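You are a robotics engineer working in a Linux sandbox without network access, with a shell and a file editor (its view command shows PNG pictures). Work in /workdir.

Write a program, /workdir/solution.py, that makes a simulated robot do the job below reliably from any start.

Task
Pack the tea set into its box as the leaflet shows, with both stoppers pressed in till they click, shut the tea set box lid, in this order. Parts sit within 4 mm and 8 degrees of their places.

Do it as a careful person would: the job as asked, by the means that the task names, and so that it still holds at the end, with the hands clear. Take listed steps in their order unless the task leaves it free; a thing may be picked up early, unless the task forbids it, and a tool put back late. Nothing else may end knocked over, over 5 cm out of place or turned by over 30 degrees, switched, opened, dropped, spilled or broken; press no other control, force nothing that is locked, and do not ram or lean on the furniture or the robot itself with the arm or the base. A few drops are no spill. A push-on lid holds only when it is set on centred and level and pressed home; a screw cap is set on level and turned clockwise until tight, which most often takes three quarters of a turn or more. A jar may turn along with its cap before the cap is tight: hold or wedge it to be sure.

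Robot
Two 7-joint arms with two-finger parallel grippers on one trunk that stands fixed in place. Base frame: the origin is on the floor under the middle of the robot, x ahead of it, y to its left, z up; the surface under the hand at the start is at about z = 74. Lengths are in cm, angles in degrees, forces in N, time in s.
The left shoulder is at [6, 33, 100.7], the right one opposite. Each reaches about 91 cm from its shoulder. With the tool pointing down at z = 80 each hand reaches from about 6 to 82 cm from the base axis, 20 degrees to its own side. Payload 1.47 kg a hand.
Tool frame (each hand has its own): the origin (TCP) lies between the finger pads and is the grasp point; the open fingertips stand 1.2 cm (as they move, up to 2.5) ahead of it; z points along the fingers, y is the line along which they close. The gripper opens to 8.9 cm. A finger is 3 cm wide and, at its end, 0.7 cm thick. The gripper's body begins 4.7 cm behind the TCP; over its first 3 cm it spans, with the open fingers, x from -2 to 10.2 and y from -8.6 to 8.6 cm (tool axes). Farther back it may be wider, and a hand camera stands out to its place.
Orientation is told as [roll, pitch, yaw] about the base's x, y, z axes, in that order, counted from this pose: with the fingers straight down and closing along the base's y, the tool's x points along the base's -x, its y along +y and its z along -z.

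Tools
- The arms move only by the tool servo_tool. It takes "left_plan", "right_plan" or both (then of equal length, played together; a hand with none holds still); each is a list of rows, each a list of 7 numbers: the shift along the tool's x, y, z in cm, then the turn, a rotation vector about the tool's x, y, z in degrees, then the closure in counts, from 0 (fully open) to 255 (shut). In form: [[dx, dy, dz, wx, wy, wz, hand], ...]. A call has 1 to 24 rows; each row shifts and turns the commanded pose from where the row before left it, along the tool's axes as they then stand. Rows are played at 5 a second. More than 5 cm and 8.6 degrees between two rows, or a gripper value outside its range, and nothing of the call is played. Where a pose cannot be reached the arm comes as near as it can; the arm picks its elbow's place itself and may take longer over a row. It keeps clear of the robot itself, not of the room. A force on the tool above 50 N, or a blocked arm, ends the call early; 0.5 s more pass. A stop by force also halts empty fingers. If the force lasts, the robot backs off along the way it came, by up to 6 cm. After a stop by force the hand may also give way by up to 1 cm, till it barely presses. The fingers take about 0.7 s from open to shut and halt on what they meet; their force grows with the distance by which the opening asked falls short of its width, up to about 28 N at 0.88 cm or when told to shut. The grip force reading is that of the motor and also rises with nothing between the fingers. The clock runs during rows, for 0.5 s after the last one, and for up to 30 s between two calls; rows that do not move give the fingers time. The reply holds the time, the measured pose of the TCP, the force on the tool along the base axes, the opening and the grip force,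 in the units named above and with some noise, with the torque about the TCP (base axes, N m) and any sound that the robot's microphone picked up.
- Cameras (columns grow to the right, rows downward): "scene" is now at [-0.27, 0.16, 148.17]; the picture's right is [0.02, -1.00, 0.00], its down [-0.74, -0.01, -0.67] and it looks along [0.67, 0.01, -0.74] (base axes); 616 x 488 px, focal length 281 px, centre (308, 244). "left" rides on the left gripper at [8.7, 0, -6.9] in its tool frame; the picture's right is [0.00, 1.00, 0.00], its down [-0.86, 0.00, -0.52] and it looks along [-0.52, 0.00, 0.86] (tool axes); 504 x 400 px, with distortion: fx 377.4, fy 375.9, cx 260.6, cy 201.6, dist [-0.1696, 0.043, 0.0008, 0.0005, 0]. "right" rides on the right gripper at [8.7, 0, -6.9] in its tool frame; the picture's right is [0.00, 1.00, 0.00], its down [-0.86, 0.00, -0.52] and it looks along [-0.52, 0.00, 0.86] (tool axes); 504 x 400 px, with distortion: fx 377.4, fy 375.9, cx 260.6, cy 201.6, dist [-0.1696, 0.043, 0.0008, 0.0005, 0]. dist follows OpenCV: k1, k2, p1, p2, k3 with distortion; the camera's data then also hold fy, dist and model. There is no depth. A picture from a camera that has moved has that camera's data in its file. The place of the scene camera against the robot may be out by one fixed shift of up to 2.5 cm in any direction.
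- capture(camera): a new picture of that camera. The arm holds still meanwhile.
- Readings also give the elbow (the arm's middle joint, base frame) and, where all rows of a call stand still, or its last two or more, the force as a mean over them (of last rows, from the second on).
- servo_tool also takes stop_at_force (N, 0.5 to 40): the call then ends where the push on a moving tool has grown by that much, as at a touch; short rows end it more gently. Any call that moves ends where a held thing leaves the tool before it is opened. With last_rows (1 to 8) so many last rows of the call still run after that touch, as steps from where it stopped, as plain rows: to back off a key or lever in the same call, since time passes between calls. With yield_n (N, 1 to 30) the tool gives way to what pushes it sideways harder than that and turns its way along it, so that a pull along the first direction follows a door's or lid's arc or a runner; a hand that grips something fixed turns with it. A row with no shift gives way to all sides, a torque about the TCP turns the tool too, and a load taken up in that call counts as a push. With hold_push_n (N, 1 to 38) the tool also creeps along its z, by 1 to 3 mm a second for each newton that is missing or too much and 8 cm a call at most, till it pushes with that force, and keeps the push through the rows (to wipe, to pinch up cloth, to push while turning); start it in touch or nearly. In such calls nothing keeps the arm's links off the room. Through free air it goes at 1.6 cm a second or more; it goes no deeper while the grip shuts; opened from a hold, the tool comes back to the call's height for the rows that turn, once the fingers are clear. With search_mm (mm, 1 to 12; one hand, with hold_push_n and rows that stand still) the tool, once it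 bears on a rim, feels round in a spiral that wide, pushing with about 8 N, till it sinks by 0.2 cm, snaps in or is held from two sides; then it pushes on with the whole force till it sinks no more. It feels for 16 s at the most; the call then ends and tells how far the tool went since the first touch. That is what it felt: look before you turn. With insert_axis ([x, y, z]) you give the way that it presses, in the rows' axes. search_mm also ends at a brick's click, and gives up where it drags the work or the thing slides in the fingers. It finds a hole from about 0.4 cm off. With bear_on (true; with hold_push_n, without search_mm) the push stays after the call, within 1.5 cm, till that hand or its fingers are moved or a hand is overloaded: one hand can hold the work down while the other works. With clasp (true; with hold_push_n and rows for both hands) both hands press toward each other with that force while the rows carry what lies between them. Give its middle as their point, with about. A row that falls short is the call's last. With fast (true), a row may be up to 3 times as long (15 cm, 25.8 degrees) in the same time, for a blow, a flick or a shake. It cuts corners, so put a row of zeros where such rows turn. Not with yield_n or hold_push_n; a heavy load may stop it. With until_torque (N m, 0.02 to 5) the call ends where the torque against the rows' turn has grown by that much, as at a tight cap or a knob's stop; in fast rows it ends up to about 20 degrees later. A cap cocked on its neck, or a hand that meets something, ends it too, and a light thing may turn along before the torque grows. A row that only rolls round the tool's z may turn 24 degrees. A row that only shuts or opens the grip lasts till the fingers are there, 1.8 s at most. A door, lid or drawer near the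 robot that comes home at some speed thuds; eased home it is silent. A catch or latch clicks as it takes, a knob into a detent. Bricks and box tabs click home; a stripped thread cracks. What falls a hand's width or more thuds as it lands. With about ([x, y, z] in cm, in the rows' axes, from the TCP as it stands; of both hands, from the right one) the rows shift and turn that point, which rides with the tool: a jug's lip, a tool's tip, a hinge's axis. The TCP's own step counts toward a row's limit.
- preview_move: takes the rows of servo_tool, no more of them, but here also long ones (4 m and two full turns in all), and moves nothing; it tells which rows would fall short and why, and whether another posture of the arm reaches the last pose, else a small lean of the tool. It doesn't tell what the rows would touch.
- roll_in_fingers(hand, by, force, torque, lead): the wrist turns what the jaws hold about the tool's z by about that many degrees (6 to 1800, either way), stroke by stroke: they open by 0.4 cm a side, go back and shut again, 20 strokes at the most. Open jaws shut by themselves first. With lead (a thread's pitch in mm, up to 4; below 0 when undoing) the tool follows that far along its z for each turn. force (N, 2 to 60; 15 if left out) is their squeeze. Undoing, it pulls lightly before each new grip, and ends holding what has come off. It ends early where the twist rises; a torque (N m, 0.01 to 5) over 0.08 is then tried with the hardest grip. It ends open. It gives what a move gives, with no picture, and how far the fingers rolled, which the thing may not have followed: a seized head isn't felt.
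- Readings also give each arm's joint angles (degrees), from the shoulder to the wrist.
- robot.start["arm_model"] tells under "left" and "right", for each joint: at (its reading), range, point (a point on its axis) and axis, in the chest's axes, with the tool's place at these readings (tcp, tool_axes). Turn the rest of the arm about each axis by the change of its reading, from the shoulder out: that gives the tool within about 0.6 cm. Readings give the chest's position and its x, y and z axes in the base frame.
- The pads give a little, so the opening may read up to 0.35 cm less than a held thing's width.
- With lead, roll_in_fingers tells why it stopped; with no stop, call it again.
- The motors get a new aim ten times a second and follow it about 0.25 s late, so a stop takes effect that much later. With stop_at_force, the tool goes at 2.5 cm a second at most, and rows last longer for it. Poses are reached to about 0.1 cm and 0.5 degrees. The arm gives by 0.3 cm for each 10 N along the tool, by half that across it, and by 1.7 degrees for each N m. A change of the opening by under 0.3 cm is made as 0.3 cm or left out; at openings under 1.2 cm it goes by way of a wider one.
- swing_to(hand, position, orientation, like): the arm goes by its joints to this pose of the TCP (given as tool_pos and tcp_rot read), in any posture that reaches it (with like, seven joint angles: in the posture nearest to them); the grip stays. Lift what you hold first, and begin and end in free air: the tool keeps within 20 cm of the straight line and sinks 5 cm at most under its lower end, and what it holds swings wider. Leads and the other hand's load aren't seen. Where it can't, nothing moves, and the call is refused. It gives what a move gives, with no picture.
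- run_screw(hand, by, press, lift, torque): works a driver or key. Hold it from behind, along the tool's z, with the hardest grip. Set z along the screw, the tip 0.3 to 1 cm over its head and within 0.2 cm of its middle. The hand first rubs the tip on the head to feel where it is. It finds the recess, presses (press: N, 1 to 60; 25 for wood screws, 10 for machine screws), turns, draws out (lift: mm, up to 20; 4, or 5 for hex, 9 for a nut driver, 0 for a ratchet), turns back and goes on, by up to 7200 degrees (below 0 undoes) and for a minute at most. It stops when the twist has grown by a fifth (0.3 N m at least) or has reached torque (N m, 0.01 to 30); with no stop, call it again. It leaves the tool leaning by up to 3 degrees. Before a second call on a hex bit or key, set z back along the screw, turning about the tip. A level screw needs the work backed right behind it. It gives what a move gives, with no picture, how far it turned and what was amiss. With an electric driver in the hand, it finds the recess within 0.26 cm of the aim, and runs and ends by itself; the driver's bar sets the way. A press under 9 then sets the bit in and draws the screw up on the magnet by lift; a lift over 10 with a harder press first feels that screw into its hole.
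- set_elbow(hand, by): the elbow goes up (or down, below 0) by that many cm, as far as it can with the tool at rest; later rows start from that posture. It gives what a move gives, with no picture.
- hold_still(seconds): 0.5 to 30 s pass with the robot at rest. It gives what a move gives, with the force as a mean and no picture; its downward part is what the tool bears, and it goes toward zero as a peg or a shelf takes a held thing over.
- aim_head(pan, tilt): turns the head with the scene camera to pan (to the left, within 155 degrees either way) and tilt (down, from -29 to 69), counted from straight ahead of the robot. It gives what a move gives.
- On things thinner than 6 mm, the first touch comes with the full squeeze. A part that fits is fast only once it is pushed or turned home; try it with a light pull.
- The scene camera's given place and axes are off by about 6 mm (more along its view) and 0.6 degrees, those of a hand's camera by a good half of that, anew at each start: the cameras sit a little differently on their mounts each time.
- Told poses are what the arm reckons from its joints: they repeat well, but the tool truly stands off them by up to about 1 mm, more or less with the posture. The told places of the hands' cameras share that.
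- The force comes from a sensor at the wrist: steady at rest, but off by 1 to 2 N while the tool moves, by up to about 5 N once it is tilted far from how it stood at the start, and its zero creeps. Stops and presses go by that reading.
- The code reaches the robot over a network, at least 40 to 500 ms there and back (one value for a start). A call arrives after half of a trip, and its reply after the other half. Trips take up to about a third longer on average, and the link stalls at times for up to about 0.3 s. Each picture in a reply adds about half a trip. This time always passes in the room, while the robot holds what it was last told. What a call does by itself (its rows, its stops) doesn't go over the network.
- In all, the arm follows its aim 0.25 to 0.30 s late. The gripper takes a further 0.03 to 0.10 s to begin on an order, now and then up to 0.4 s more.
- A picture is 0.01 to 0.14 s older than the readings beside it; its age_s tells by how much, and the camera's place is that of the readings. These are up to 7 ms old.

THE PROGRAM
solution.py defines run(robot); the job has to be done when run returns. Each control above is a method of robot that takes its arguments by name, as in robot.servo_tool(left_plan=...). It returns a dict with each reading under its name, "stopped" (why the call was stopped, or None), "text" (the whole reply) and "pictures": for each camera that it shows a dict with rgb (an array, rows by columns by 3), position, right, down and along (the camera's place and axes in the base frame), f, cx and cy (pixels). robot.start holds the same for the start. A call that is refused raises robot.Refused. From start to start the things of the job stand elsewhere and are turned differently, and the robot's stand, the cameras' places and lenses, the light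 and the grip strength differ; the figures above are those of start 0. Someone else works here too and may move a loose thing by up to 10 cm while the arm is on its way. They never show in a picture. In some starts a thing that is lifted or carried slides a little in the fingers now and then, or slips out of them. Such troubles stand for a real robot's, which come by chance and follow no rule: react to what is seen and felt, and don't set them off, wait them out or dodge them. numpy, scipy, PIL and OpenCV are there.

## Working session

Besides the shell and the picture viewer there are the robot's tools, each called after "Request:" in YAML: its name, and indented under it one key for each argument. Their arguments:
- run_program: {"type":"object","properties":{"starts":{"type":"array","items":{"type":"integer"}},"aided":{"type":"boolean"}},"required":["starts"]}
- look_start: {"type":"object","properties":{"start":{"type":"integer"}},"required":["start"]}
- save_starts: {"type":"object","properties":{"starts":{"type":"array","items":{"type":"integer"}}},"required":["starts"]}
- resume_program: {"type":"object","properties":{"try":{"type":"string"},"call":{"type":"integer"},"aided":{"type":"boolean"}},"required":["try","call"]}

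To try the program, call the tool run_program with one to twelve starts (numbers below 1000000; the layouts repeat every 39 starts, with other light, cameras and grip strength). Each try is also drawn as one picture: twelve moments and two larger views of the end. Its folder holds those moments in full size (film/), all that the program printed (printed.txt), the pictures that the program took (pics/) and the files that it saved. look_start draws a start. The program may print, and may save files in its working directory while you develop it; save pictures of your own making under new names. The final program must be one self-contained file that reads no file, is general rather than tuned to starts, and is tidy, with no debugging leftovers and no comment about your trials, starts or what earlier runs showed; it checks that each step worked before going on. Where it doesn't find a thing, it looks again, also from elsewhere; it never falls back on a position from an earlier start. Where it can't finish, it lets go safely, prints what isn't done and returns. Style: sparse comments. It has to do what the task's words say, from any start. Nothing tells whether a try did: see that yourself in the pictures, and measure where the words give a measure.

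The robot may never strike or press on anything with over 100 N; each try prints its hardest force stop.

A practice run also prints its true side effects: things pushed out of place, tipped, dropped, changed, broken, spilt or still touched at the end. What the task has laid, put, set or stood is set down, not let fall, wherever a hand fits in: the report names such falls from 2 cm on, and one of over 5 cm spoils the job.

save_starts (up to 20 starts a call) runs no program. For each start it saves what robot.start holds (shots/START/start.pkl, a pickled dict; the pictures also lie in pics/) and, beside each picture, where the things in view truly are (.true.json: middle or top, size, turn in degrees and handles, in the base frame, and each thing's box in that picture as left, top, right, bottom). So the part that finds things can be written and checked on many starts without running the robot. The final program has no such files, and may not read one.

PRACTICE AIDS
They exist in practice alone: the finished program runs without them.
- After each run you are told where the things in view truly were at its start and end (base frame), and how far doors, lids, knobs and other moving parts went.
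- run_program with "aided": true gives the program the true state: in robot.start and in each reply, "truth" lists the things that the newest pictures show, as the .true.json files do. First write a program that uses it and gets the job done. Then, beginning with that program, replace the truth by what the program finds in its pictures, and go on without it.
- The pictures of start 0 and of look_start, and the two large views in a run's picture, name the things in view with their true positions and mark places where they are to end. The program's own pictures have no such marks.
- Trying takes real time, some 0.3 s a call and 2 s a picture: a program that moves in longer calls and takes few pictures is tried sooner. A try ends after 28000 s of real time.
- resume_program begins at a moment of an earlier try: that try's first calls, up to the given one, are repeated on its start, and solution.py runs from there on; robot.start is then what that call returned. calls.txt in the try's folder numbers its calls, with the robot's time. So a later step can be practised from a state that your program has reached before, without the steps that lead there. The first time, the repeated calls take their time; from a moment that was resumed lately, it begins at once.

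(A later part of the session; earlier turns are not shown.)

```bash
cd /workdir/dev; cat > yawset.py <<'EOF'
# dataset of close views of parts with marks: yawset.py -> yaw.pkl
from pics import *
K={k.name:k for k in KINDS};D=[]
for f in sorted(glob.glob('/workdir/runs/0[45]*/pics.pkl')):
    run=f.split('/')[-2]
    if int(run[:3])<46: continue
    P=pickle.load(open(f,'rb'))
    for i,p in enumerate(P):
        if p['side']=='scene' or not any(w in p['who'] for w in('sits_well','reach_for')) : continue
        v=None
        for k,T,s in p['parts']:
            if k not in('pitcher','pot lid','pot','tea pet'): continue
            if s is None and 'reach_for' not in p['who']: continue
            if s is not None and ('sits_well' not in p['who'] or p['parts'][-1][0]!=k): continue
            d=T[:3,3]-p['pic']['position']
            if norm(d)>27 or d@p['pic']['along']/norm(d)<0.85: continue
            t=[t for t in p['truth'] if t['name'].endswith(k) and norm(np.array(t['centre'][:2])-T[:2,3])<1.5 and t.get('tilt',0)<3]
            if t: D.append(dict(run=run,i=i,p=dict(p,truth=None),k=k,T=T,seat=s,yaw=t[0]['yaw']))
pickle.dump(D,open('yaw.pkl','wb'));print(Counter((d['k'],d['seat'] is not None) for d in D))
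EOF
./py yawset.py; cat > yawtest.py <<'EOF'
from pics import *
import sys,sol_all as S
from multiprocessing import Pool
K={k.name:k for k in KINDS};D=[d for d in pickle.load(open('yaw.pkl','rb')) if d['k']==sys.argv[1]]
if len(sys.argv)>2: exec(open(sys.argv[2]).read(),S.__dict__)
def setup(d):
    p=dict(d['p'],pic=dict(d['p']['pic'],rgb=cv2.imdecode(d['p']['pic']['rgb'],1)));v=mkview(p);w=World();w.box=p['box'];w.angle=p['angle'];v.solids=w.solids()+[w.foam()];k=K[d['k']]
    T=d['T'] if d['seat'] is None else w.seat_pose(SEATS[d['seat']])
    T=S.fit_part([v],k,T,(0.3,0.3,0.12 if d['seat'] is not None else 0.02,2,2,0),(0.5,0.25,0.12))[0]
    return p,v,k,T
def one(d):
    p,v,k,T=setup(d);R,c=S.turn_of(v,k,T)
    return wrap(yaw_of(R)-d['yaw'],k.period),c*float(v.scale(T[:3,3])),R
if __name__=='__main__':
    with Pool(2) as pool: R=pool.map(one,D)
    E=np.array([r[:2] for r in R]);s=np.array([d['seat'] is not None for d in D])
    for nm,m in(('table',~s),('seat',s)):
        for lo,hi in((0,1.8),(1.8,2.7),(2.7,5),(5,99)):
            e=E[m&(E[:,1]>=lo)&(E[:,1]<hi),0]
            if len(e): print(nm,lo,hi,len(e),'median %.1f rms %.1f  >4: %d >7: %d >20: %d'%(np.median(np.abs(e)),np.sqrt(np.mean(np.clip(e,-15,15)**2)),(abs(e)>4).sum(),(abs(e)>7).sum(),(abs(e)>20).sum()))
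    bad=[i for i in np.argsort(-np.abs(E[:,0])) if E[i,1]>1.8][:12];ims=[]
    for i in bad:
        d=D[i];p,v,k,T=setup(d);T=R[i][2];cv=Canvas(p,2);cv.dots(v.project(apply(T,S.marks_of(v,k,T)[:,0])),(0,0,255),0.8);x,y=(np.clip(v.project(apply(T,UP*k.height*.8)),80,[424,320])*2).astype(int)
        cv.im=cv.im[y-160:y+160,x-160:x+160];ims.append(cv.out('%s %d %.0f %.1f'%(d['run'][9:],d['i'],*E[i])))
    sheet(ims,4)
EOF
./py yawtest.py pitcher
```

```text
Counter({('pot lid', False): 125, ('pitcher', True): 124, ('tea pet', False): 121, ('pitcher', False): 111, ('pot', False): 92, ('pot lid', True): 70, ('pot', True): 64, ('tea pet', True): 52})
table 0 1.8 10 median 43.1 rms 14.1  >4: 9 >7: 9 >20: 7
table 1.8 2.7 3 median 0.7 rms 8.7  >4: 1 >7: 1 >20: 1
table 2.7 5 24 median 0.8 rms 2.1  >4: 1 >7: 0 >20: 0
table 5 99 74 median 0.8 rms 1.3  >4: 1 >7: 0 >20: 0
seat 0 1.8 2 median 12.5 rms 12.5  >4: 2 >7: 2 >20: 0
seat 1.8 2.7 6 median 1.6 rms 6.6  >4: 2 >7: 1 >20: 0
seat 2.7 5 52 median 1.1 rms 2.1  >4: 5 >7: 0 >20: 0
seat 5 99 64 median 0.5 rms 1.5  >4: 3 >7: 1 >20: 0
```

View /workdir/dev/v.png

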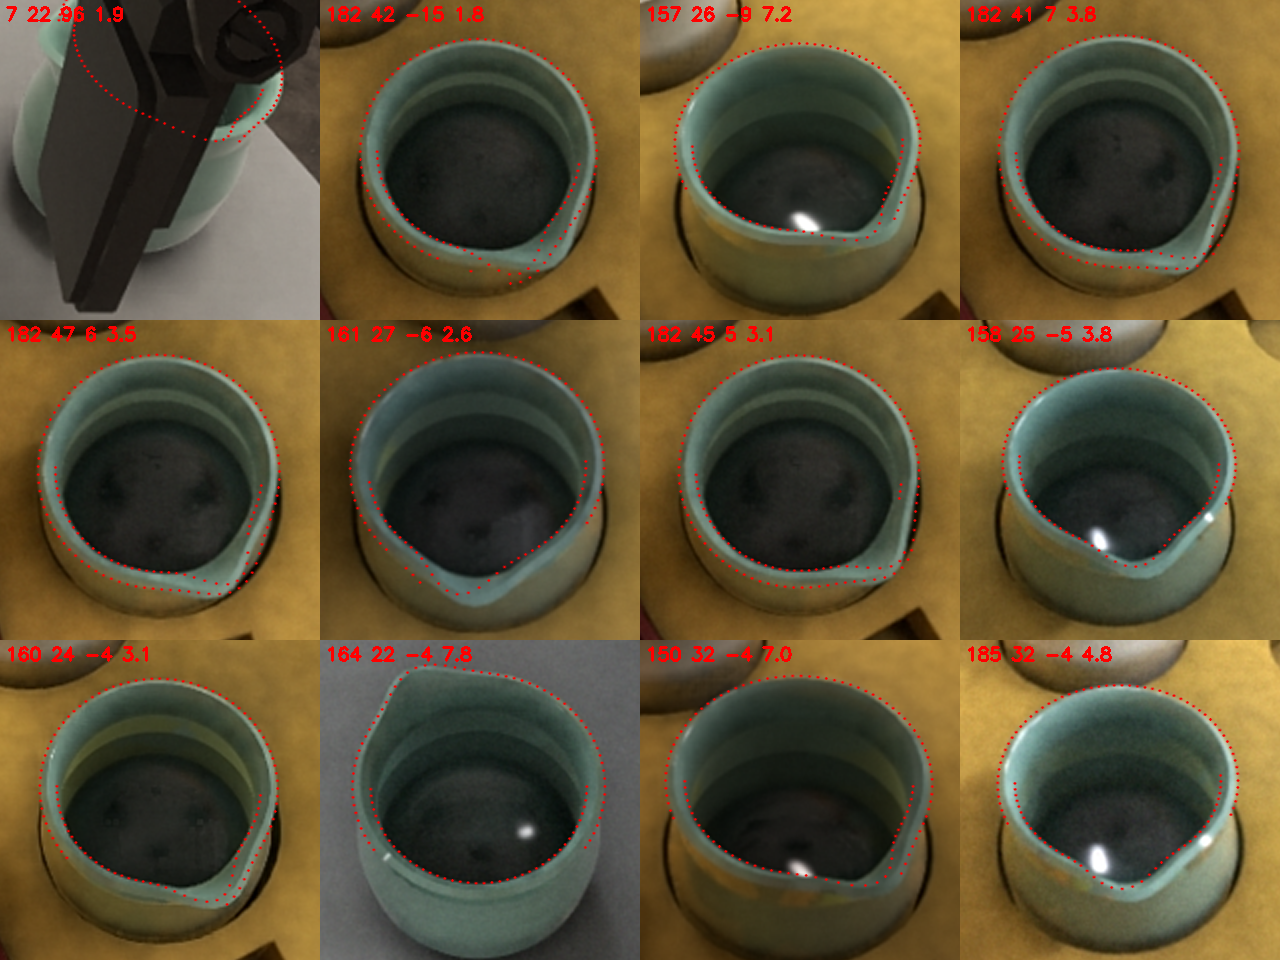

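```bash
cd /workdir/dev; cat > q2.py <<'EOF'
from yawtest import *
with Pool(2) as pool: R=pool.map(one,D)
rows=[]
for d,r in zip(D,R):
    e=apply(inverse(frame(d['T'][:3,3]+UP*5,d['yaw'])),d['p']['pic']['position'])
    rows.append((abs(bearing(-e)),np.degrees(np.arctan2(e[2],norm(e[:2]))),r[0]*np.sign(bearing(-e)),r[1],d['seat'] is not None))
rows=np.array(rows);rows=rows[rows[:,3]>1.8]
for lo,hi in((0,20),(20,40),(40,65),(65,100),(100,140),(140,181)):
    for a,b in((0,60),(60,72),(72,90)):
        m=(rows[:,0]>=lo)&(rows[:,0]<hi)&(rows[:,1]>=a)&(rows[:,1]<b)
        if m.any(): e=np.clip(rows[m,2],-15,15);print('az',lo,hi,'el',a,b,m.sum(),'seat',int(rows[m,4].sum()),'mean %.1f sd %.1f max %.1f clar %.1f'%(e.mean(),e.std(),abs(e).max(),rows[m,3].mean()))
EOF
./py q2.py pitcher; grep -h "## sits_well ('pitcher'" ../runs/04[6-9]*/trace.txt ../runs/05*/trace.txt | sed "s/.*'pitcher', \([A-Za-z]*\).*'yaw', \([-0-9]*\).*/\1 \2/" | sort | uniq -c
```

```text
az 0 20 el 0 60 25 seat 16 mean 0.7 sd 2.0 max 5.1 clar 4.5
az 0 20 el 60 72 6 seat 2 mean 0.1 sd 3.0 max 5.6 clar 4.5
az 20 40 el 0 60 52 seat 32 mean 0.7 sd 1.7 max 8.7 clar 7.2
az 20 40 el 60 72 18 seat 7 mean 1.4 sd 3.9 max 15.0 clar 3.6
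az 20 40 el 72 90 8 seat 3 mean -0.7 sd 2.4 max 6.8 clar 3.7
az 40 65 el 0 60 1 seat 0 mean 15.0 sd 0.0 max 15.0 clar 1.9
az 40 65 el 60 72 1 seat 1 mean -0.3 sd 0.0 max 0.3 clar 2.4
az 40 65 el 72 90 3 seat 1 mean -0.4 sd 3.5 max 5.3 clar 4.4
az 65 100 el 72 90 1 seat 0 mean -0.0 sd 0.0 max 0.0 clar 6.9
az 100 140 el 0 60 5 seat 0 mean -1.4 sd 1.6 max 3.3 clar 6.1
az 100 140 el 72 90 1 seat 1 mean 0.2 sd 0.0 max 0.2 clar 7.3
az 140 181 el 0 60 84 seat 50 mean 0.2 sd 1.0 max 2.6 clar 5.8
az 140 181 el 60 72 13 seat 7 mean -0.2 sd 1.4 max 4.4 clar 6.2
az 140 181 el 72 90 5 seat 2 mean 0.6 sd 1.2 max 3.1 clar 6.1
      1 False -1
      1 False -6
      1 False -7
      1 False -9
      1 False 0
      1 False 9
      7 True -1
      4 True -2
      2 True -3
     29 True 0
     16 True 1
      5 True 2
      2 True 3
      1 True 4
      1 True 6
```

```bash
cd /workdir/dev; for k in 'pot lid' pot 'tea pet'; do echo $k; ./py yawtest.py "$k"; [ "$k" = 'pot lid' ] && cp v.png v_lid.png; done; for k in 'pot lid' pot 'tea pet'; do echo $k; grep -h "## sits_well ('$k'" ../runs/04[6-9]*/trace.txt ../runs/05*/trace.txt | grep true | sed "s/.*'$k', \([A-Za-z]*\).*'yaw', \([-0-9]*\).*/\1 \2/" | sort | uniq -c | tr '\n' ';' | sed 's/  */ /g'; echo; done
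```

```text
pot lid
table 0 1.8 27 median 1.4 rms 7.6  >4: 8 >7: 8 >20: 6
table 1.8 2.7 1 median 2.4 rms 2.4  >4: 0 >7: 0 >20: 0
table 2.7 5 2 median 4.3 rms 5.0  >4: 1 >7: 0 >20: 0
table 5 99 95 median 1.1 rms 2.4  >4: 6 >7: 1 >20: 1
seat 0 1.8 15 median 39.9 rms 13.2  >4: 13 >7: 13 >20: 11
seat 1.8 2.7 1 median 11.7 rms 11.7  >4: 1 >7: 1 >20: 0
seat 2.7 5 4 median 1.9 rms 3.8  >4: 1 >7: 0 >20: 0
seat 5 99 50 median 2.4 rms 4.6  >4: 14 >7: 7 >20: 0
pot
table 0 1.8 3 median 134.7 rms 12.3  >4: 2 >7: 2 >20: 2
table 1.8 2.7 2 median 74.6 rms 10.8  >4: 1 >7: 1 >20: 1
table 5 99 87 median 0.4 rms 0.6  >4: 0 >7: 0 >20: 0
seat 1.8 2.7 2 median 0.3 rms 0.3  >4: 0 >7: 0 >20: 0
seat 2.7 5 8 median 0.9 rms 0.8  >4: 0 >7: 0 >20: 0
seat 5 99 54 median 0.5 rms 0.8  >4: 0 >7: 0 >20: 0
tea pet
table 0 1.8 10 median 1.2 rms 3.8  >4: 3 >7: 2 >20: 0
table 1.8 2.7 6 median 7.8 rms 9.3  >4: 4 >7: 3 >20: 1
table 2.7 5 11 median 2.1 rms 2.6  >4: 1 >7: 0 >20: 0
table 5 99 94 median 0.5 rms 0.8  >4: 0 >7: 0 >20: 0
seat 5 99 52 median 0.4 rms 0.6  >4: 0 >7: 0 >20: 0
pot lid
 12 True -1; 4 True -2; 24 True 0; 15 True 1; 9 True 2; 2 True 3;
pot
 1 False 6; 6 True -1; 2 True -2; 2 True -3; 2 True -4; 32 True 0; 19 True 1; 4 True 2; 1 True 4;
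tea pet
 11 True -1; 1 True -2; 31 True 0; 17 True 1; 3 True 2; 1 True 3;
```

View /workdir/dev/v_lid.png

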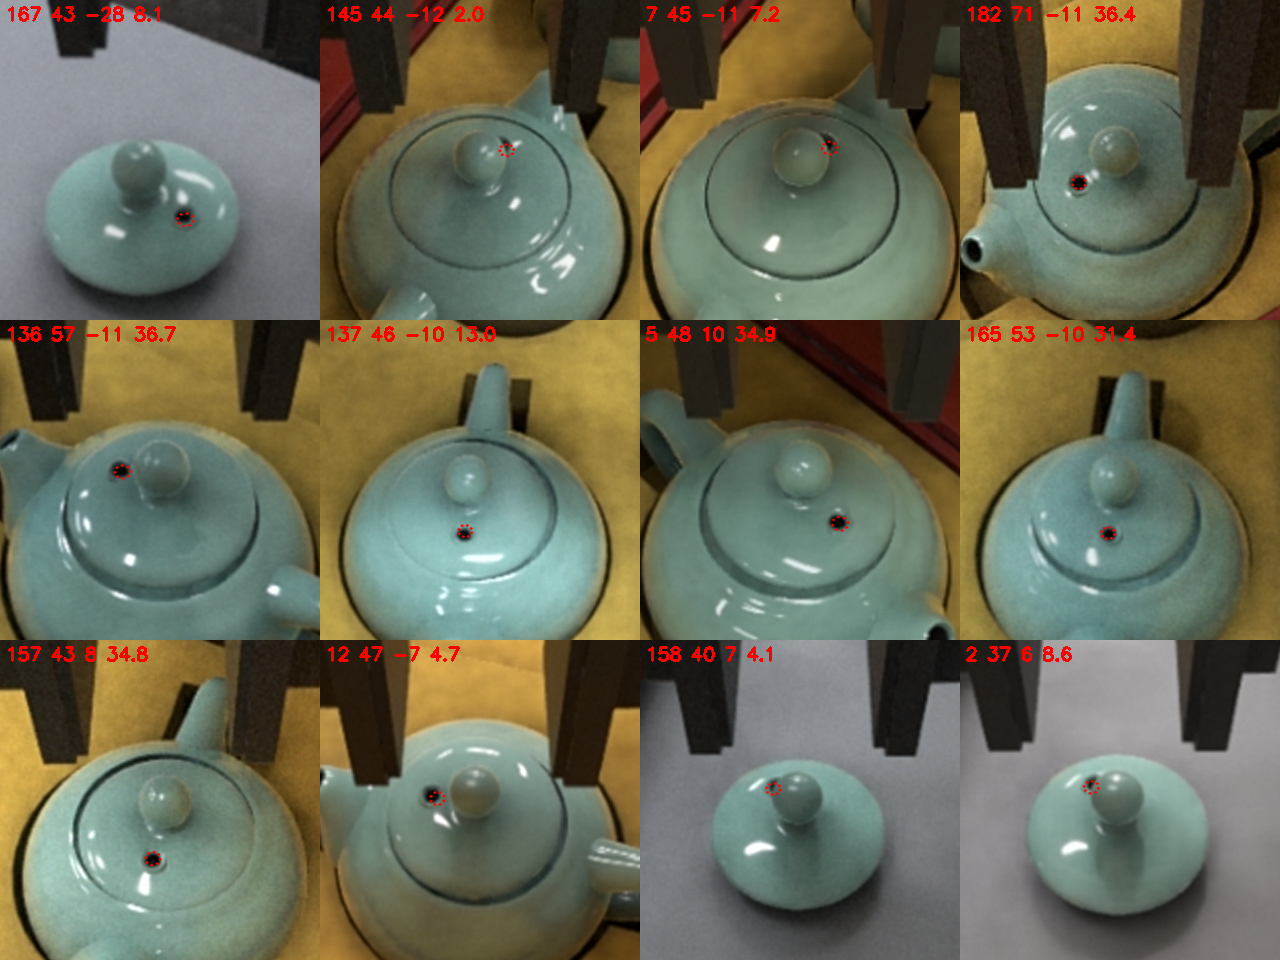

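```bash
cd /workdir; sed -n '/^def box_solids/,/^def find_table/p' src/d_scene.py; sed -n '/^def follow_lid/,/^def fit_mount/p' src/c_vision.py
```

```text
def box_solids(box, angle):
    """What of the box blocks the view."""
    lid, length, wall = lid_frame(box, angle), 2 * HALF_Y, LID_WALL
    across, deep = (-HALF_X, HALF_X), (0, LID_DEPTH)
    return [cuboid(box, across, (-HALF_Y, HALF_Y), (0, FOAM - 0.7)),
            cuboid(lid, across, (0, length), (LID_DEPTH - wall, LID_DEPTH)),
            cuboid(lid, across, (0, wall), deep), cuboid(lid, across, (length - wall, length), deep),
            cuboid(lid, (-HALF_X, wall - HALF_X), (0, length), deep),
            cuboid(lid, (HALF_X - wall, HALF_X), (0, length), deep)]


def box_corners(box, angle):
    return (apply(box, grid((-HALF_X, HALF_X), (-HALF_Y, HALF_Y), (0, RIM))),
            apply(lid_frame(box, angle), grid((-HALF_X, HALF_X), (0, 2 * HALF_Y), (0, LID_DEPTH))))


def box_coloured(view):
    tone = view.tone
    return ((tone[..., 0] < -0.45) | (tone[..., 1] > 0.5)) & (tone[..., 2] > 3.4)


def box_drawn(view, box, angle):
    drawn = np.zeros(view.covered.shape, np.uint8)
    for corners in box_corners(box, angle):
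        view.paint(corners, drawn)
    return drawn > 0


def find_box(view, near=None, rest=LID_OPEN):
    """The box's pose and lid's angle that best cover the picture's red and yellow, and how well they do."""
    labels, count = ndimage.label(ndimage.binary_opening(ndimage.binary_fill_holes(box_coloured(view)), iterations=2))
    if near is None:
        yellow, red = (np.bincount(labels[where], minlength=count + 2)[1:]
                       for where in (view.tone[..., 1] > 0.6, view.tone[..., 0] < -0.6))
        mask = labels == np.minimum(10 * yellow, red).argmax() + 1
    else:
        pieces = np.isin(labels, labels[box_drawn(view, near, 0) & (labels > 0)])
        mask = ndimage.binary_fill_holes(ndimage.binary_closing(pieces, iterations=16))
    if not mask.any():
        return frame(), LID_OPEN, 0.0

    def mismatch(x, angle):
        drawn = box_drawn(view, frame((x[0], x[1], TABLE), x[2]), angle)
        return -np.count_nonzero(mask & drawn) / np.count_nonzero(mask | drawn)

    def settle(seed, angle):
        options = dict(initial_simplex=seed + np.diag([4, 4, 12, 0])[:, :3], xatol=0.1, fatol=0.002)
        result = minimize(mismatch, seed, angle, method='Nelder-Mead', options=options)
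        return frame((*result.x[:2], TABLE), result.x[2]), angle, -result.fun

    if near is None:
        x, y, _ = view.point_at(np.argwhere(mask).mean(0)[::-1], TABLE + 8)[0]
        fits = [settle((x + 7 * sin(a), y - 7 * cos(a), a), LID_OPEN) for a in range(0, 360, 30)]
    else:
        fits = [settle((*near[:2, 3], yaw_of(near)), angle) for angle in (0, rest)]
    return max(fits, key=lambda found: found[2])


def find_table(view, box):
def follow_lid(view, box, angle, span):
    """The angle near this one at which the picture has the edges of the lid's front wall."""
    angles = np.arange(angle - span, min(angle + span, LID_OPEN + 4), 0.25)
    pixels, normals = on_screen(view, LID_EDGES, np.array([lid_frame(box, a) for a in angles]))
    shown = view.sample(pixels, view.covered, 1) < 0.5
    score = (crispness(view, pixels, normals, 1.5, 0.25) * shown).sum(1) / np.maximum(shown.sum(1), 20)
    best = (score - 0.005 * np.abs(angles - angle)).argmax()
    return angles[best] if score[best] > 0.85 else angle


def fit_mount(views, boxes):
```

```bash
cd /workdir/dev; cat > q3.py <<'EOF'
from pics import *
import re,sol_all as S,inspect
src=inspect.getsource(S.find_box).replace('(0, rest)]','(0, 12, 24, 36, rest)]').replace('return max(fits, key=lambda found: found[2])','return fits')
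exec(src,S.__dict__)
for f in sorted(glob.glob('/workdir/runs/05[1-5]*/pics.pkl'))[::1]:
    P=pickle.load(open(f,'rb'))
    for i,p in enumerate(P):
        if p['side']=='scene' and 'check_box' in p['who']:
            pic=dict(p['pic'],rgb=cv2.imdecode(p['pic']['rgb'],1));v=View(pic,np.median(View(pic).tone[...,:2],(0,1)))
            sc=next(q for q in P if q['side']=='scene');pc=dict(sc['pic'],rgb=cv2.imdecode(sc['pic']['rgb'],1))
            b=find_box(View(pc,np.median(View(pc).tone[...,:2],(0,1))))[0];v.pose=frame(P[min(11,len(P)-1)]['box'][:3,3]-b[:3,3])@v.told
            t=[t for t in p['truth'] if 'box lid' in t['name']]
            print(f.split('/')[-2],i,round(yaw_of(p['box'])),t and {k:t[0][k] for k in t[0] if 'angle' in k or 'turned' in k or k=='value'},[round(x[2],2) for x in S.find_box(v,p['box'])])
EOF
./py q3.py 2>&1 | cut -c1-140 | awk 'NR%2==0 || /187/'
```

```text
051_start156 75 -88 [] [np.float64(0.92), np.float64(0.88), np.float64(0.84), np.float64(0.84), np.float64(0.51)]
051_start158 73 -91 [] [np.float64(0.94), np.float64(0.89), np.float64(0.85), np.float64(0.83), np.float64(0.51)]
051_start162 80 -90 {} [np.float64(0.98), np.float64(0.95), np.float64(0.9), np.float64(0.87), np.float64(0.53)]
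051_start164 79 6 {} [np.float64(0.98), np.float64(0.92), np.float64(0.87), np.float64(0.83), np.float64(0.64)]
052_start160 73 -91 {} [np.float64(0.95), np.float64(0.91), np.float64(0.87), np.float64(0.86), np.float64(0.52)]
052_start166 81 -91 [] [np.float64(0.97), np.float64(0.92), np.float64(0.88), np.float64(0.86), np.float64(0.53)]
052_start168 79 -91 [] [np.float64(0.97), np.float64(0.96), np.float64(0.91), np.float64(0.88), np.float64(0.53)]
052_start170 81 -90 [] [np.float64(0.95), np.float64(0.9), np.float64(0.86), np.float64(0.85), np.float64(0.52)]
053_start172 87 -90 {} [np.float64(0.98), np.float64(0.93), np.float64(0.88), np.float64(0.85), np.float64(0.53)]
053_start175 81 175 {} [np.float64(0.99), np.float64(0.92), np.float64(0.87), np.float64(0.83), np.float64(0.64)]
053_start178 84 -89 [] [np.float64(0.97), np.float64(0.91), np.float64(0.87), np.float64(0.84), np.float64(0.52)]
053_start180 71 -85 [] [np.float64(0.99), np.float64(0.94), np.float64(0.9), np.float64(0.87), np.float64(0.51)]
055_start184 89 -92 [] [np.float64(0.98), np.float64(0.94), np.float64(0.89), np.float64(0.86), np.float64(0.52)]
055_start186 91 -95 {} [np.float64(0.99), np.float64(0.94), np.float64(0.9), np.float64(0.87), np.float64(0.53)]
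055_start187 84 -6 {} [np.float64(0.91), np.float64(0.92), np.float64(0.92), np.float64(0.86), np.float64(0.55)]
```

```bash
cd /workdir/dev; cat > c40.py <<'EOF'
from ed import *
sub(C,'''    """The pose turned so that the part's marks lie on edges, and how clear a match that is."""''',
'''    """The pose turned so that the part's marks lie on edges, and how much weight that sighting has."""''')
sub(C,'''    return pose, float(score[best] - rival)
''','''    weight = float((score[best] - rival) * view.scale(pose[:3, 3]))
    # A lip that points toward the camera stands against the pitcher's own body.
    blurred = kind is PITCHER and abs(bearing(-apply(inverse(pose), view.position))) < 65
    return pose, min(weight, 2.5) if blurred else weight
''')
sub(E,'''            turned, clarity = turn_of(view, kind, pose)
            part.turn_to(yaw_of(turned), clarity * weight)
''','''            turned, clarity = turn_of(view, kind, pose)
            part.turn_to(yaw_of(turned), clarity * shown**2)
''')
sub(E,'''        weight = max(one.shown for one in sightings)**2 * float(view.scale(part.at))
''','''        shown = max(one.shown for one in sightings)
        weight = shown**2 * float(view.scale(part.at))
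''')
sub(G,'''            if clarity * view.scale(part.at) > 1.8:
                part.turn_to(yaw_of(turned), clarity * view.scale(part.at))
''','''            if clarity > 1.8:
                part.turn_to(yaw_of(turned), clarity)
''')
sub(G,"self.world.seat_pose(part.seat), 0\n","self.world.seat_pose(part.seat), 2.4\n")
sub(G,"{POT_LID: 12, POT: 8}","{POT_LID: 15, POT: 8}")
sub(G,'''                self.inspect(self.close_up(part.at + UP * part.kind.height, 17), part)
''','''                besides = self.recent[-1:] if part.kind is PITCHER else ()
                self.inspect(self.close_up(part.at + UP * part.kind.height, 17, besides), part)
''')
sub(G,'''            if stopped or norm(arm.pose[:3, 3] - pose[:3, 3]) > 1.5:
                raise''','''            if stopped or norm(arm.pose[:3, 3] - pose[:3, 3]) > 1.5:
                if arm.load is None or arm.holds_load():
                    arm.back_off()
                    self.world.in_doubt = not self.planner.holds
                raise''')
sub(G,'''            if arm.holds_load():
                arm.back_off()
''','')
sub(B,'''        """Go a little way back toward where the last swing began."""
        back = (self.trail[-1] - self.state)[:3]
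        self.line(shifted(self.state, back * min(1, 4 / (norm(back) + 0.01))), stop_at_force=12)
''','''        """After a bump, go a little way back toward where the swing began."""
        back, self.aimed, self.bumped = (self.trail[-1] - self.state)[:3], self.pose, True
        self.follow([frame(back * share * min(1, 4 / (norm(back) + 0.01))) @ self.pose for share in (0.3, 0.6, 1)], stop_at_force=12)
''')
sub(B,'''        self.bumped = bool(stopped) and (self.load is None or self.holds_load())
''','''        self.bumped = False
''')
cut(E,'''        points = [pose[:3, 3] for view in views for floor, there''','''    def fit_fallen(''','''        points, inner = [], np.array([HALF_X - 1, HALF_Y - 1, FOAM])
        for view, floor in itertools.product(views, (TABLE, TABLE + FOAM)):
            for point in (pose[:3, 3] for other, pose in blobs(view, floor) if other.colour == kind.colour):
                inside = apply(self.box, np.clip(apply(inverse(self.box), point), -inner, inner))
                if view.depth(point) < 50 and (self.on_table(point) if floor == TABLE else norm(inside - point) < 3.5):
                    points.append(point if floor == TABLE else inside)
        alike = [part for part in self.parts if part.sure and (part.kind.colour == kind.colour or not part.seat)]
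        return [point for point in points if not within(point, alike)]

''')
sub(G,'''        if not any(self.survey(known, passes) for passes in range(3)):
''','''        fell_in_box = kind in self.fell and world.in_box(self.fell[kind])
        if not any(self.survey(known, passes) for passes in range(3)) and not fell_in_box:
''')
EOF
python3 c40.py; sh build.sh; grep -n "turn_of" ../src/*.py; sed -i 's/c\*float(v.scale(T\[:3,3\]))/c/' yawtest.py; cat > q4.py <<'EOF'
from fa import *
P=pics('055_start187');p=P[55];w=World();w.box=p['box'];w.angle=p['angle'];w.front,w.left,w.leaflet=25,60,frame((200,0,74),-90)
w.parts=[Part(K[k],T,trust=1,seat=s is not None and SEATS[s] or None) for k,T,s in p['parts']]
v=mkview(p);v.solids=w.solids()
print(w.strays([v],STRAINER));print([(k.name,T[:3,3].round(1)) for k,T in blobs(v,TABLE+FOAM) if k is STRAINER])
EOF
./py q4.py
```

```text
../src/c_vision.py:213:def turn_of(view, kind, pose):
../src/e_world.py:174:            turned, clarity = turn_of(view, kind, pose)
../src/g_job.py:375:            turned, clarity = turn_of(view, kind, part.pose)
[array([75.09, 22.56, 77.38]), array([75.09, 22.57, 77.38]), array([75.07, 22.58, 77.38]), array([75.07, 22.58, 77.38]), array([75.08, 22.58, 77.38])]
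[('strainer', array([67.5, 19.8, 77.4])), ('strainer', array([75.1, 22.6, 77.4])), ('strainer', array([60.7, 20.4, 77.4]))]
```

```bash
cd /workdir/dev; cat > body_173.py <<'EOF'
def body(pk, w, robot):
    arm = pk.arms[1]; arm.opening = 4.4
    part = Part(WHITE_CADDY, frame((41.6, -10.4, 74)))
    w.parts = [p for p in w.parts if p.kind is not WHITE_CADDY]
    arm.load = Part(WHITE_CADDY, inverse(arm.pose) @ frame((66.22, -4.45, 78.74)))
    pk.origins[arm] = part, None
    pk.attempt(pk.recover, arm)
    for _ in range(4):
        if not w.filling(SEATS[0]): pk.attempt(pk.fill, SEATS[0])
EOF
./py resume.py 053_start173 65 body_173.py
```

```text
(no output)
```

Request:
resume_program:
  try: "053_start173"
  call: 65
  aided: true

```text
start 173: the program ran to its end; ended at 202 s after 55 calls; force stops 0; side effects: none; picture: runs/056_start173/film.png
truly, at the start (base frame, cm): tea set box middle [59.1, 8.8, 75.8], turned -86.0 degrees; celadon pot middle [59.7, 36.6, 76.4], turned -97.0 degrees; celadon pot lid middle [70.1, 34.2, 75.4], turned 159.0 degrees; celadon pitcher middle [51.8, -18.7, 76.6], turned -124.0 degrees; celadon strainer middle [57.0, -31.3, 75.2], turned 91.0 degrees; small caddy middle [57.2, 46.8, 76.5], turned 86.0 degrees; small caddy middle [41.6, -10.3, 76.5], turned -20.0 degrees; celadon cup middle [44.1, 35.1, 75.5], turned 145.0 degrees; celadon cup middle [36.1, 31.7, 75.5], turned -89.0 degrees; celadon cup middle [39.7, 4.3, 75.5], turned 11.0 degrees; celadon cup middle [39.5, -20.6, 75.5], turned 46.0 degrees; celadon cup middle [65.4, -37.5, 75.5], turned -106.0 degrees; celadon cup middle [45.3, -35.6, 75.5], turned 162.0 degrees; clay tea pet middle [39.8, 45.3, 75.4], turned 41.0 degrees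; clay lid rest middle [33.8, -9.7, 75.3], turned 171.0 degrees; bamboo scoop middle [64.8, -22.6, 74.7], turned -103.0 degrees
truly, at the end (base frame, cm): tea set box middle [59.1, 8.8, 75.8], turned -86.0 degrees; celadon pot middle [59.7, 36.6, 76.4], turned -97.0 degrees; celadon pot lid middle [70.1, 34.2, 75.4], turned 159.0 degrees; celadon pitcher middle [51.8, -18.7, 76.6], turned -124.0 degrees; celadon strainer middle [57.0, -31.3, 75.2], turned 91.0 degrees; small caddy middle [57.2, 46.8, 76.5], turned 86.0 degrees; small caddy middle [66.0, -4.5, 77.3], turned 43.0 degrees; celadon cup middle [44.1, 35.1, 75.5], turned 145.0 degrees; celadon cup middle [36.1, 31.7, 75.5], turned -89.0 degrees; celadon cup middle [39.7, 4.3, 75.5], turned 11.0 degrees; celadon cup middle [39.5, -20.6, 75.5], turned 46.0 degrees; celadon cup middle [65.4, -37.5, 75.5], turned -106.0 degrees; celadon cup middle [45.3, -35.6, 75.5], turned 162.0 degrees; clay tea pet middle [39.8, 45.3, 75.4], turned 41.0 degrees; clay lid rest middle [33.8, -9.7, 75.3], turned 171.0 degrees; bamboo scoop middle [64.8, -22.6, 74.7], turned -103.0 degrees
calls 55 pics 13 cpu 9
```

```bash
cd /workdir/dev; sh build.sh; sed -i "s/left=2)/left=3)/; s/w.in_box(way.put\[:3\]) and rng.random() < 0.2:/w.in_box(way.put[:3]) and rng.random() < {CUP: 0.03, REST: 0, SCOOP: 0.2}.get(arm.load.kind, 0.3):/; s/prints=16/prints=13/" inject.py; cat inject.py >> ../solution.py
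```

```text
(no output)
```

Request:
run_program:
  starts: [188,189,190,191,192,193]
  aided: true

```text
start 188: the program ran to its end; ended at 1181 s after 624 calls; force stops 0; side effects: none; picture: runs/057_start188/film.png
truly, at the start (base frame, cm): tea set box middle [55.0, 9.0, 75.8], turned -90.0 degrees; celadon pot middle [61.9, 41.2, 76.4], turned -69.0 degrees; celadon pitcher middle [73.8, -10.8, 76.6], turned 75.0 degrees; celadon strainer middle [73.3, -23.1, 75.2], turned 70.0 degrees; small caddy middle [39.0, 48.1, 76.5], turned -34.0 degrees; small caddy middle [42.5, -15.0, 76.5], turned -31.0 degrees; celadon cup middle [79.6, 39.1, 75.5], turned -129.0 degrees; celadon cup middle [52.1, 42.6, 75.5], turned 103.0 degrees; celadon cup middle [37.8, 22.1, 75.5], turned -37.0 degrees; celadon cup middle [35.9, -33.5, 75.5], turned 115.0 degrees; celadon cup middle [63.5, -17.3, 75.5], turned -167.0 degrees; celadon cup middle [56.8, -31.8, 75.5], turned 41.0 degrees; clay tea pet middle [40.2, 38.3, 75.4], turned 72.0 degrees; clay lid rest middle [45.7, -31.5, 75.3], turned -91.0 degrees; bamboo scoop middle [69.3, -31.0, 74.7], turned 9.0 degrees; caddy stopper middle [50.0, 35.5, 75.1], turned -98.0 degrees
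truly, at the end (base frame, cm): tea set box middle [55.0, 9.0, 75.8], turned -90.0 degrees; tea set box lid middle [55.0, 9.0, 81.1], turned to -0.0 degrees (shut 0.0, open 108.0); cup box middle [45.5, -49.5, 76.2], turned -87.0 degrees
truly, parts that move: tea set box lid turns from 0 (shut) to 108 (open) degrees: -0 at the start, -0 to -0 on the way, -0 at the end
[127] Setback: the black caddy is not where it was seen
INJECT white stopper 245 [ 7.4 -1.9 10. ]
[248] Setback: injected slip
INJECT white stopper 267 [ 9.8 -0.9 10.6]
[270] Setback: injected slip
INJECT white stopper 294 [13.6  6.   9. ]
[297] Setback: injected slip
[624] The tea set is packed and the lid is shut.
calls 624 pics 133 cpu 103

start 189: the program ran to its end; ended at 929 s after 604 calls; force stops 0; side effects: none; picture: runs/057_start189/film.png
truly, at the start (base frame, cm): tea set box middle [63.2, -2.1, 75.8], turned -95.0 degrees; celadon pot middle [79.6, 27.5, 76.4], turned -106.0 degrees; celadon pot lid middle [55.4, 21.9, 75.4], turned 14.0 degrees; celadon pitcher middle [47.5, -40.0, 76.6], turned -131.0 degrees; small caddy middle [70.1, 32.3, 76.5], turned -7.0 degrees; small caddy middle [64.8, -34.2, 76.5], turned 126.0 degrees; celadon cup middle [44.9, 27.7, 75.5], turned -71.0 degrees; celadon cup middle [56.2, 32.6, 75.5], turned -46.0 degrees; celadon cup middle [41.5, 15.4, 75.5], turned -148.0 degrees; celadon cup middle [62.9, -43.3, 75.5], turned 22.0 degrees; celadon cup middle [44.7, -21.9, 75.5], turned -15.0 degrees; celadon cup middle [52.0, -49.4, 75.5], turned 154.0 degrees; clay tea pet middle [62.9, 24.6, 75.4], turned 120.0 degrees; clay lid rest middle [64.9, -55.1, 75.3], turned 86.0 degrees; bamboo scoop middle [75.1, -50.8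, 74.7], turned -143.0 degrees; caddy stopper middle [45.5, -5.1, 75.1], turned 151.0 degrees
truly, at the end (base frame, cm): tea set box middle [63.2, -2.1, 75.8], turned -95.0 degrees; celadon pot middle [69.4, 1.0, 77.2], turned -95.0 degrees; celadon pot lid middle [69.4, 0.3, 80.0], turned -95.0 degrees; small caddy middle [70.4, 10.9, 77.3], turned -41.0 degrees; celadon cup middle [56.9, 7.2, 77.4], turned -108.0 degrees; celadon cup middle [56.5, 1.5, 77.4], turned -51.0 degrees; celadon cup middle [57.5, 13.0, 77.4], turned -153.0 degrees; clay tea pet middle [63.5, 10.0, 77.6], turned 84.0 degrees; bamboo scoop middle [61.9, -2.4, 77.5], turned -95.0 degrees; caddy stopper middle [70.4, 10.9, 80.1], turned 131.0 degrees; tea set box lid middle [63.2, -2.1, 81.1], turned to -0.0 degrees (shut 0.0, open 108.0)
truly, parts that move: tea set box lid turns from 0 (shut) to 108 (open) degrees: -0 at the start, -0 to -0 on the way, -0 at the end
INJECT white caddy 75 [5.9 0.1 5.7]
[78] Setback: injected slip
INJECT pitcher 139 [6.2 6.  4.7]
[142] Setback: injected slip
INJECT pitcher 162 [5.4 0.6 6.1]
[165] Setback: injected slip
[604] The tea set is packed and the lid is shut.
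calls 604 pics 131 cpu 89

start 190: the program ran to its end; ended at 1126 s after 599 calls; force stops 0; side effects: none; picture: runs/057_start190/film.png
truly, at the start (base frame, cm): tea set box middle [50.7, 14.1, 75.8], turned -90.0 degrees; celadon pot middle [67.1, 47.3, 76.4], turned 100.0 degrees; celadon pot lid middle [54.3, 38.7, 75.4], turned -106.0 degrees; celadon pitcher middle [62.6, -31.4, 76.6], turned -29.0 degrees; celadon strainer middle [37.9, -32.3, 75.2], turned -98.0 degrees; small caddy middle [38.3, 52.5, 76.5], turned -161.0 degrees; small caddy middle [70.9, -14.3, 76.5], turned -86.0 degrees; celadon cup middle [45.2, 38.4, 75.5], turned -162.0 degrees; celadon cup middle [33.8, 10.9, 75.5], turned -57.0 degrees; celadon cup middle [42.7, -10.4, 75.5], turned -146.0 degrees; celadon cup middle [59.2, -20.0, 75.5], turned 52.0 degrees; celadon cup middle [33.6, 1.9, 75.5], turned -166.0 degrees; clay tea pet middle [53.0, 54.4, 75.4], turned -99.0 degrees; clay lid rest middle [34.9, -23.7, 75.3], turned -150.0 degrees; bamboo scoop middle [48.3, -32.6, 74.7], turned -75.0 degrees; caddy stopper middle [61.6, -11.4, 75.1], turned 10.0 degrees
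truly, at the end (base frame, cm): tea set box middle [50.5, 14.6, 75.8], turned -90.0 degrees; celadon pot middle [56.4, 18.3, 77.2], turned -91.0 degrees; celadon pot lid middle [56.5, 17.6, 80.0], turned -87.0 degrees; celadon pitcher middle [56.4, 8.5, 77.4], turned -89.0 degrees; celadon strainer middle [56.5, 8.5, 80.2], turned -99.0 degrees; small caddy middle [56.6, 28.4, 77.3], turned -162.0 degrees; small caddy middle [56.6, 0.9, 77.3], turned -54.0 degrees; celadon cup middle [43.4, 29.3, 77.4], turned -144.0 degrees; celadon cup middle [43.4, 5.9, 77.4], turned -58.0 degrees; celadon cup middle [43.5, 11.7, 77.4], turned 61.0 degrees; celadon cup middle [43.5, 17.5, 77.4], turned -161.0 degrees; celadon cup middle [43.4, 0.1, 77.4], turned 51.0 degrees; celadon cup middle [43.5, 23.3, 77.4], turned -166.0 degrees; clay tea pet middle [49.8, 26.6, 78.0], turned -179.0 degrees; clay lid rest middle [49.6, 2.6, 77.5], turned -151.0 degrees; bamboo scoop middle [49.2, 14.2, 77.5], turned -90.0 degrees
INJECT white caddy 61 [ 7.5 -1.6  5.3]
[64] Setback: injected slip
INJECT black stopper 238 [-9.8 -0.9 10.2]
[241] Setback: injected slip
[277] Setback: the black stopper cannot be reached
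[279] Setback: the black stopper cannot be reached
[279] Setback: the black stopper cannot be reached
[279] Setback: the black stopper cannot be reached
[279] Setback: the black stopper cannot be reached
INJECT pot lid 306 [-3.1  5.9  8.6]
[309] Setback: injected slip
[400] Setback: the tea pet does not go into its place
[442] Setback: the tea pet does not sit well
[596] Setback: the black stopper cannot be reached
[596] Setback: the black stopper cannot be reached
[598] Setback: the black stopper cannot be reached
aborted
calls 599 pics 127 cpu 108

start 191: the program ran to its end; ended at 788 s after 514 calls; force stops 0; side effects: none; picture: runs/057_start191/film.png
truly, at the start (base frame, cm): tea set box middle [50.3, 13.2, 75.8], turned -92.0 degrees; celadon pot middle [75.9, 31.3, 76.4], turned -138.0 degrees; celadon pot lid middle [50.4, 48.6, 75.4], turned 1.0 degrees; celadon pitcher middle [61.7, -11.2, 76.6], turned -80.0 degrees; celadon strainer middle [61.3, -22.5, 75.2], turned 84.0 degrees; small caddy middle [64.7, 42.9, 76.5], turned 125.0 degrees; small caddy middle [51.1, -21.7, 76.5], turned -19.0 degrees; celadon cup middle [33.6, 18.6, 75.5], turned 14.0 degrees; celadon cup middle [45.0, 38.8, 75.5], turned -134.0 degrees; celadon cup middle [33.1, 35.9, 75.5], turned -71.0 degrees; celadon cup middle [58.7, -34.1, 75.5], turned -125.0 degrees; celadon cup middle [46.4, -32.2, 75.5], turned -22.0 degrees; celadon cup middle [35.3, -16.3, 75.5], turned 48.0 degrees; clay tea pet middle [43.4, 46.4, 75.4], turned -8.0 degrees; clay lid rest middle [44.4, -16.5, 75.3], turned -179.0 degrees; bamboo scoop middle [71.4, -10.3, 74.7], turned -100.0 degrees
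truly, at the end (base frame, cm): tea set box middle [50.3, 13.1, 75.8], turned -92.0 degrees; celadon pot middle [56.5, 16.5, 77.2], turned -93.0 degrees; celadon pot lid middle [56.5, 15.8, 80.0], turned -92.0 degrees; celadon pitcher middle [56.1, 6.8, 77.4], turned -90.0 degrees; celadon strainer middle [56.1, 6.9, 80.2], turned 94.0 degrees; small caddy middle [56.9, 26.7, 77.3], turned 123.0 degrees; small caddy middle [55.8, -0.7, 77.3], turned -21.0 degrees; celadon cup middle [43.6, 22.2, 77.4], turned -122.0 degrees; celadon cup middle [43.4, 16.3, 77.4], turned -58.0 degrees; celadon cup middle [42.8, 4.7, 77.4], turned -24.0 degrees; celadon cup middle [43.1, 10.5, 77.4], turned 45.0 degrees; bamboo scoop middle [49.0, 12.7, 77.5], turned -92.0 degrees; caddy stopper middle [56.9, 26.7, 80.1], turned 55.0 degrees; caddy stopper middle [55.8, -0.7, 80.1], turned 60.0 degrees; tea set box lid middle [50.3, 13.1, 81.1], turned to -0.0 degrees (shut 0.0, open 108.0); cup box middle [40.5, -44.5, 76.2], turned -87.0 degrees
truly, parts that move: tea set box lid turns from 0 (shut) to 108 (open) degrees: -0 at the start, -0 to -0 on the way, -0 at the end
INJECT pot 160 [ 3.8 -1.3  5.1]
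[163] Setback: injected slip
INJECT black stopper 218 [-13.8   6.    9. ]
[221] Setback: injected slip
INJECT strainer 253 [-0.2  1.8  9.6]
[256] Setback: injected slip
[352] Setback: the scoop does not sit well
[514] The tea set is packed and the lid is shut.
calls 514 pics 98 cpu 70

start 192: the program ran to its end; ended at 748 s after 493 calls; force stops 0; side effects: none; picture: runs/057_start192/film.png
truly, at the start (base frame, cm): tea set box middle [60.0, 14.0, 75.8], turned -90.0 degrees; celadon pot middle [66.9, 42.0, 76.4], turned -113.0 degrees; celadon pot lid middle [84.8, 33.4, 75.4], turned -131.0 degrees; celadon pitcher middle [70.0, -32.2, 76.6], turned 79.0 degrees; celadon strainer middle [73.1, -10.9, 75.2], turned 176.0 degrees; small caddy middle [61.8, 53.6, 76.5], turned -74.0 degrees; small caddy middle [65.9, -19.8, 76.5], turned 108.0 degrees; celadon cup middle [50.5, 52.4, 75.5], turned 96.0 degrees; celadon cup middle [40.9, 27.1, 75.5], turned -136.0 degrees; celadon cup middle [55.3, 42.0, 75.5], turned -93.0 degrees; celadon cup middle [54.8, -33.9, 75.5], turned -74.0 degrees; celadon cup middle [43.6, -31.5, 75.5], turned 135.0 degrees; celadon cup middle [41.0, 9.6, 75.5], turned 128.0 degrees; clay tea pet middle [44.1, 50.9, 75.4], turned -3.0 degrees; clay lid rest middle [57.9, -26.3, 75.3], turned -80.0 degrees; bamboo scoop middle [51.6, -14.9, 74.7], turned -118.0 degrees
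truly, at the end (base frame, cm): tea set box middle [60.1, 14.0, 75.8], turned -90.0 degrees; celadon pot middle [66.2, 17.4, 77.2], turned -90.0 degrees; celadon pot lid middle [65.9, 16.6, 80.0], turned -90.0 degrees; celadon pitcher middle [66.0, 7.9, 77.4], turned -91.0 degrees; celadon strainer middle [66.0, 7.9, 80.2], turned -169.0 degrees; small caddy middle [66.2, 27.7, 77.3], turned -111.0 degrees; small caddy middle [66.2, 0.2, 77.3], turned 138.0 degrees; celadon cup middle [53.0, 16.9, 77.4], turned 110.0 degrees; celadon cup middle [53.0, 22.8, 77.4], turned -61.0 degrees; celadon cup middle [52.9, 5.2, 77.4], turned -75.0 degrees; celadon cup middle [53.0, 11.1, 77.4], turned 170.0 degrees; bamboo scoop middle [58.8, 13.4, 77.5], turned -90.0 degrees; caddy stopper middle [66.2, 27.7, 80.1], turned 116.0 degrees; caddy stopper middle [66.2, 0.2, 80.1], turned -19.0 degrees; tea set box lid middle [60.0, 14.0, 81.1], turned to -0.0 degrees (shut 0.0, open 108.0); cup box middle [50.5, -44.5, 76.2], turned -87.0 degrees
truly, parts that move: tea set box lid turns from 0 (shut) to 108 (open) degrees: 108 at the start, -0 to 108 on the way, -0 at the end
INJECT black caddy 68 [-13.8   6.    4.8]
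[71] Setback: injected slip
INJECT black caddy 91 [-13.5   5.8   4.8]
[94] Setback: injected slip
INJECT black stopper 188 [-13.7   6.    8.9]
[191] Setback: injected slip
[247] Setback: the pot lid is not where it was seen
[253] Setback: the pot lid is not where it was seen
[259] Setback: the pot lid is not where it was seen
[267] Setback: the pot lid is not where it was seen
[273] Setback: the pot lid is not where it was seen
[279] Setback: the pot lid is not where it was seen
[370] Setback: the cup is not where it was seen
[491] The tea set is packed and the lid is shut.
calls 491 pics 106 cpu 64

start 193: the program ran to its end; ended at 743 s after 446 calls; force stops 0; side effects: none; picture: runs/057_start193/film.png
truly, at the start (base frame, cm): tea set box middle [69.0, 10.2, 75.8], turned -93.0 degrees; celadon pot middle [76.5, 44.8, 76.4], turned -95.0 degrees; celadon pot lid middle [81.1, 34.1, 75.4], turned 84.0 degrees; celadon pitcher middle [51.1, -13.9, 76.6], turned 126.0 degrees; celadon strainer middle [62.2, -25.7, 75.2], turned -81.0 degrees; small caddy middle [67.3, 46.5, 76.5], turned 90.0 degrees; small caddy middle [74.2, -33.5, 76.5], turned -18.0 degrees; celadon cup middle [51.2, 14.4, 75.5], turned -64.0 degrees; celadon cup middle [64.3, 37.8, 75.5], turned -131.0 degrees; celadon cup middle [53.6, 34.5, 75.5], turned -59.0 degrees; celadon cup middle [52.4, -25.7, 75.5], turned 17.0 degrees; celadon cup middle [85.1, -34.9, 75.5], turned 52.0 degrees; celadon cup middle [62.6, -15.2, 75.5], turned 10.0 degrees; clay tea pet middle [60.3, 47.3, 75.4], turned 67.0 degrees; clay lid rest middle [49.5, 2.7, 75.3], turned -144.0 degrees; bamboo scoop middle [75.2, -17.7, 74.7], turned -159.0 degrees
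truly, at the end (base frame, cm): tea set box middle [69.0, 10.2, 75.8], turned -93.0 degrees; celadon pot middle [75.1, 13.5, 77.2], turned -93.0 degrees; celadon pot lid middle [75.1, 12.9, 80.0], turned -93.0 degrees; celadon pitcher middle [74.6, 3.8, 77.4], turned -93.0 degrees; celadon strainer middle [74.7, 3.8, 80.2], turned -85.0 degrees; small caddy middle [75.8, 23.6, 77.3], turned 71.0 degrees; small caddy middle [74.3, -3.8, 77.3], turned -20.0 degrees; celadon cup middle [62.1, 13.5, 77.4], turned -119.0 degrees; celadon cup middle [62.5, 19.4, 77.4], turned -47.0 degrees; celadon cup middle [61.7, 7.6, 77.4], turned 89.0 degrees; celadon cup middle [61.1, -4.0, 77.4], turned 109.0 degrees; celadon cup middle [61.5, 1.7, 77.4], turned 9.0 degrees; clay lid rest middle [67.5, -1.7, 77.5], turned -146.0 degrees; bamboo scoop middle [67.8, 9.7, 77.5], turned -93.0 degrees; caddy stopper middle [75.8, 23.6, 80.1], turned -63.0 degrees; caddy stopper middle [74.3, -3.8, 80.1], turned -115.0 degrees
INJECT pitcher 91 [-1.9 -1.7  5.9]
[94] Setback: injected slip
INJECT pot 145 [-5.1  2.   6. ]
[148] Setback: injected slip
[446] The tea set is packed and the lid is shut.
calls 446 pics 89 cpu 50
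```

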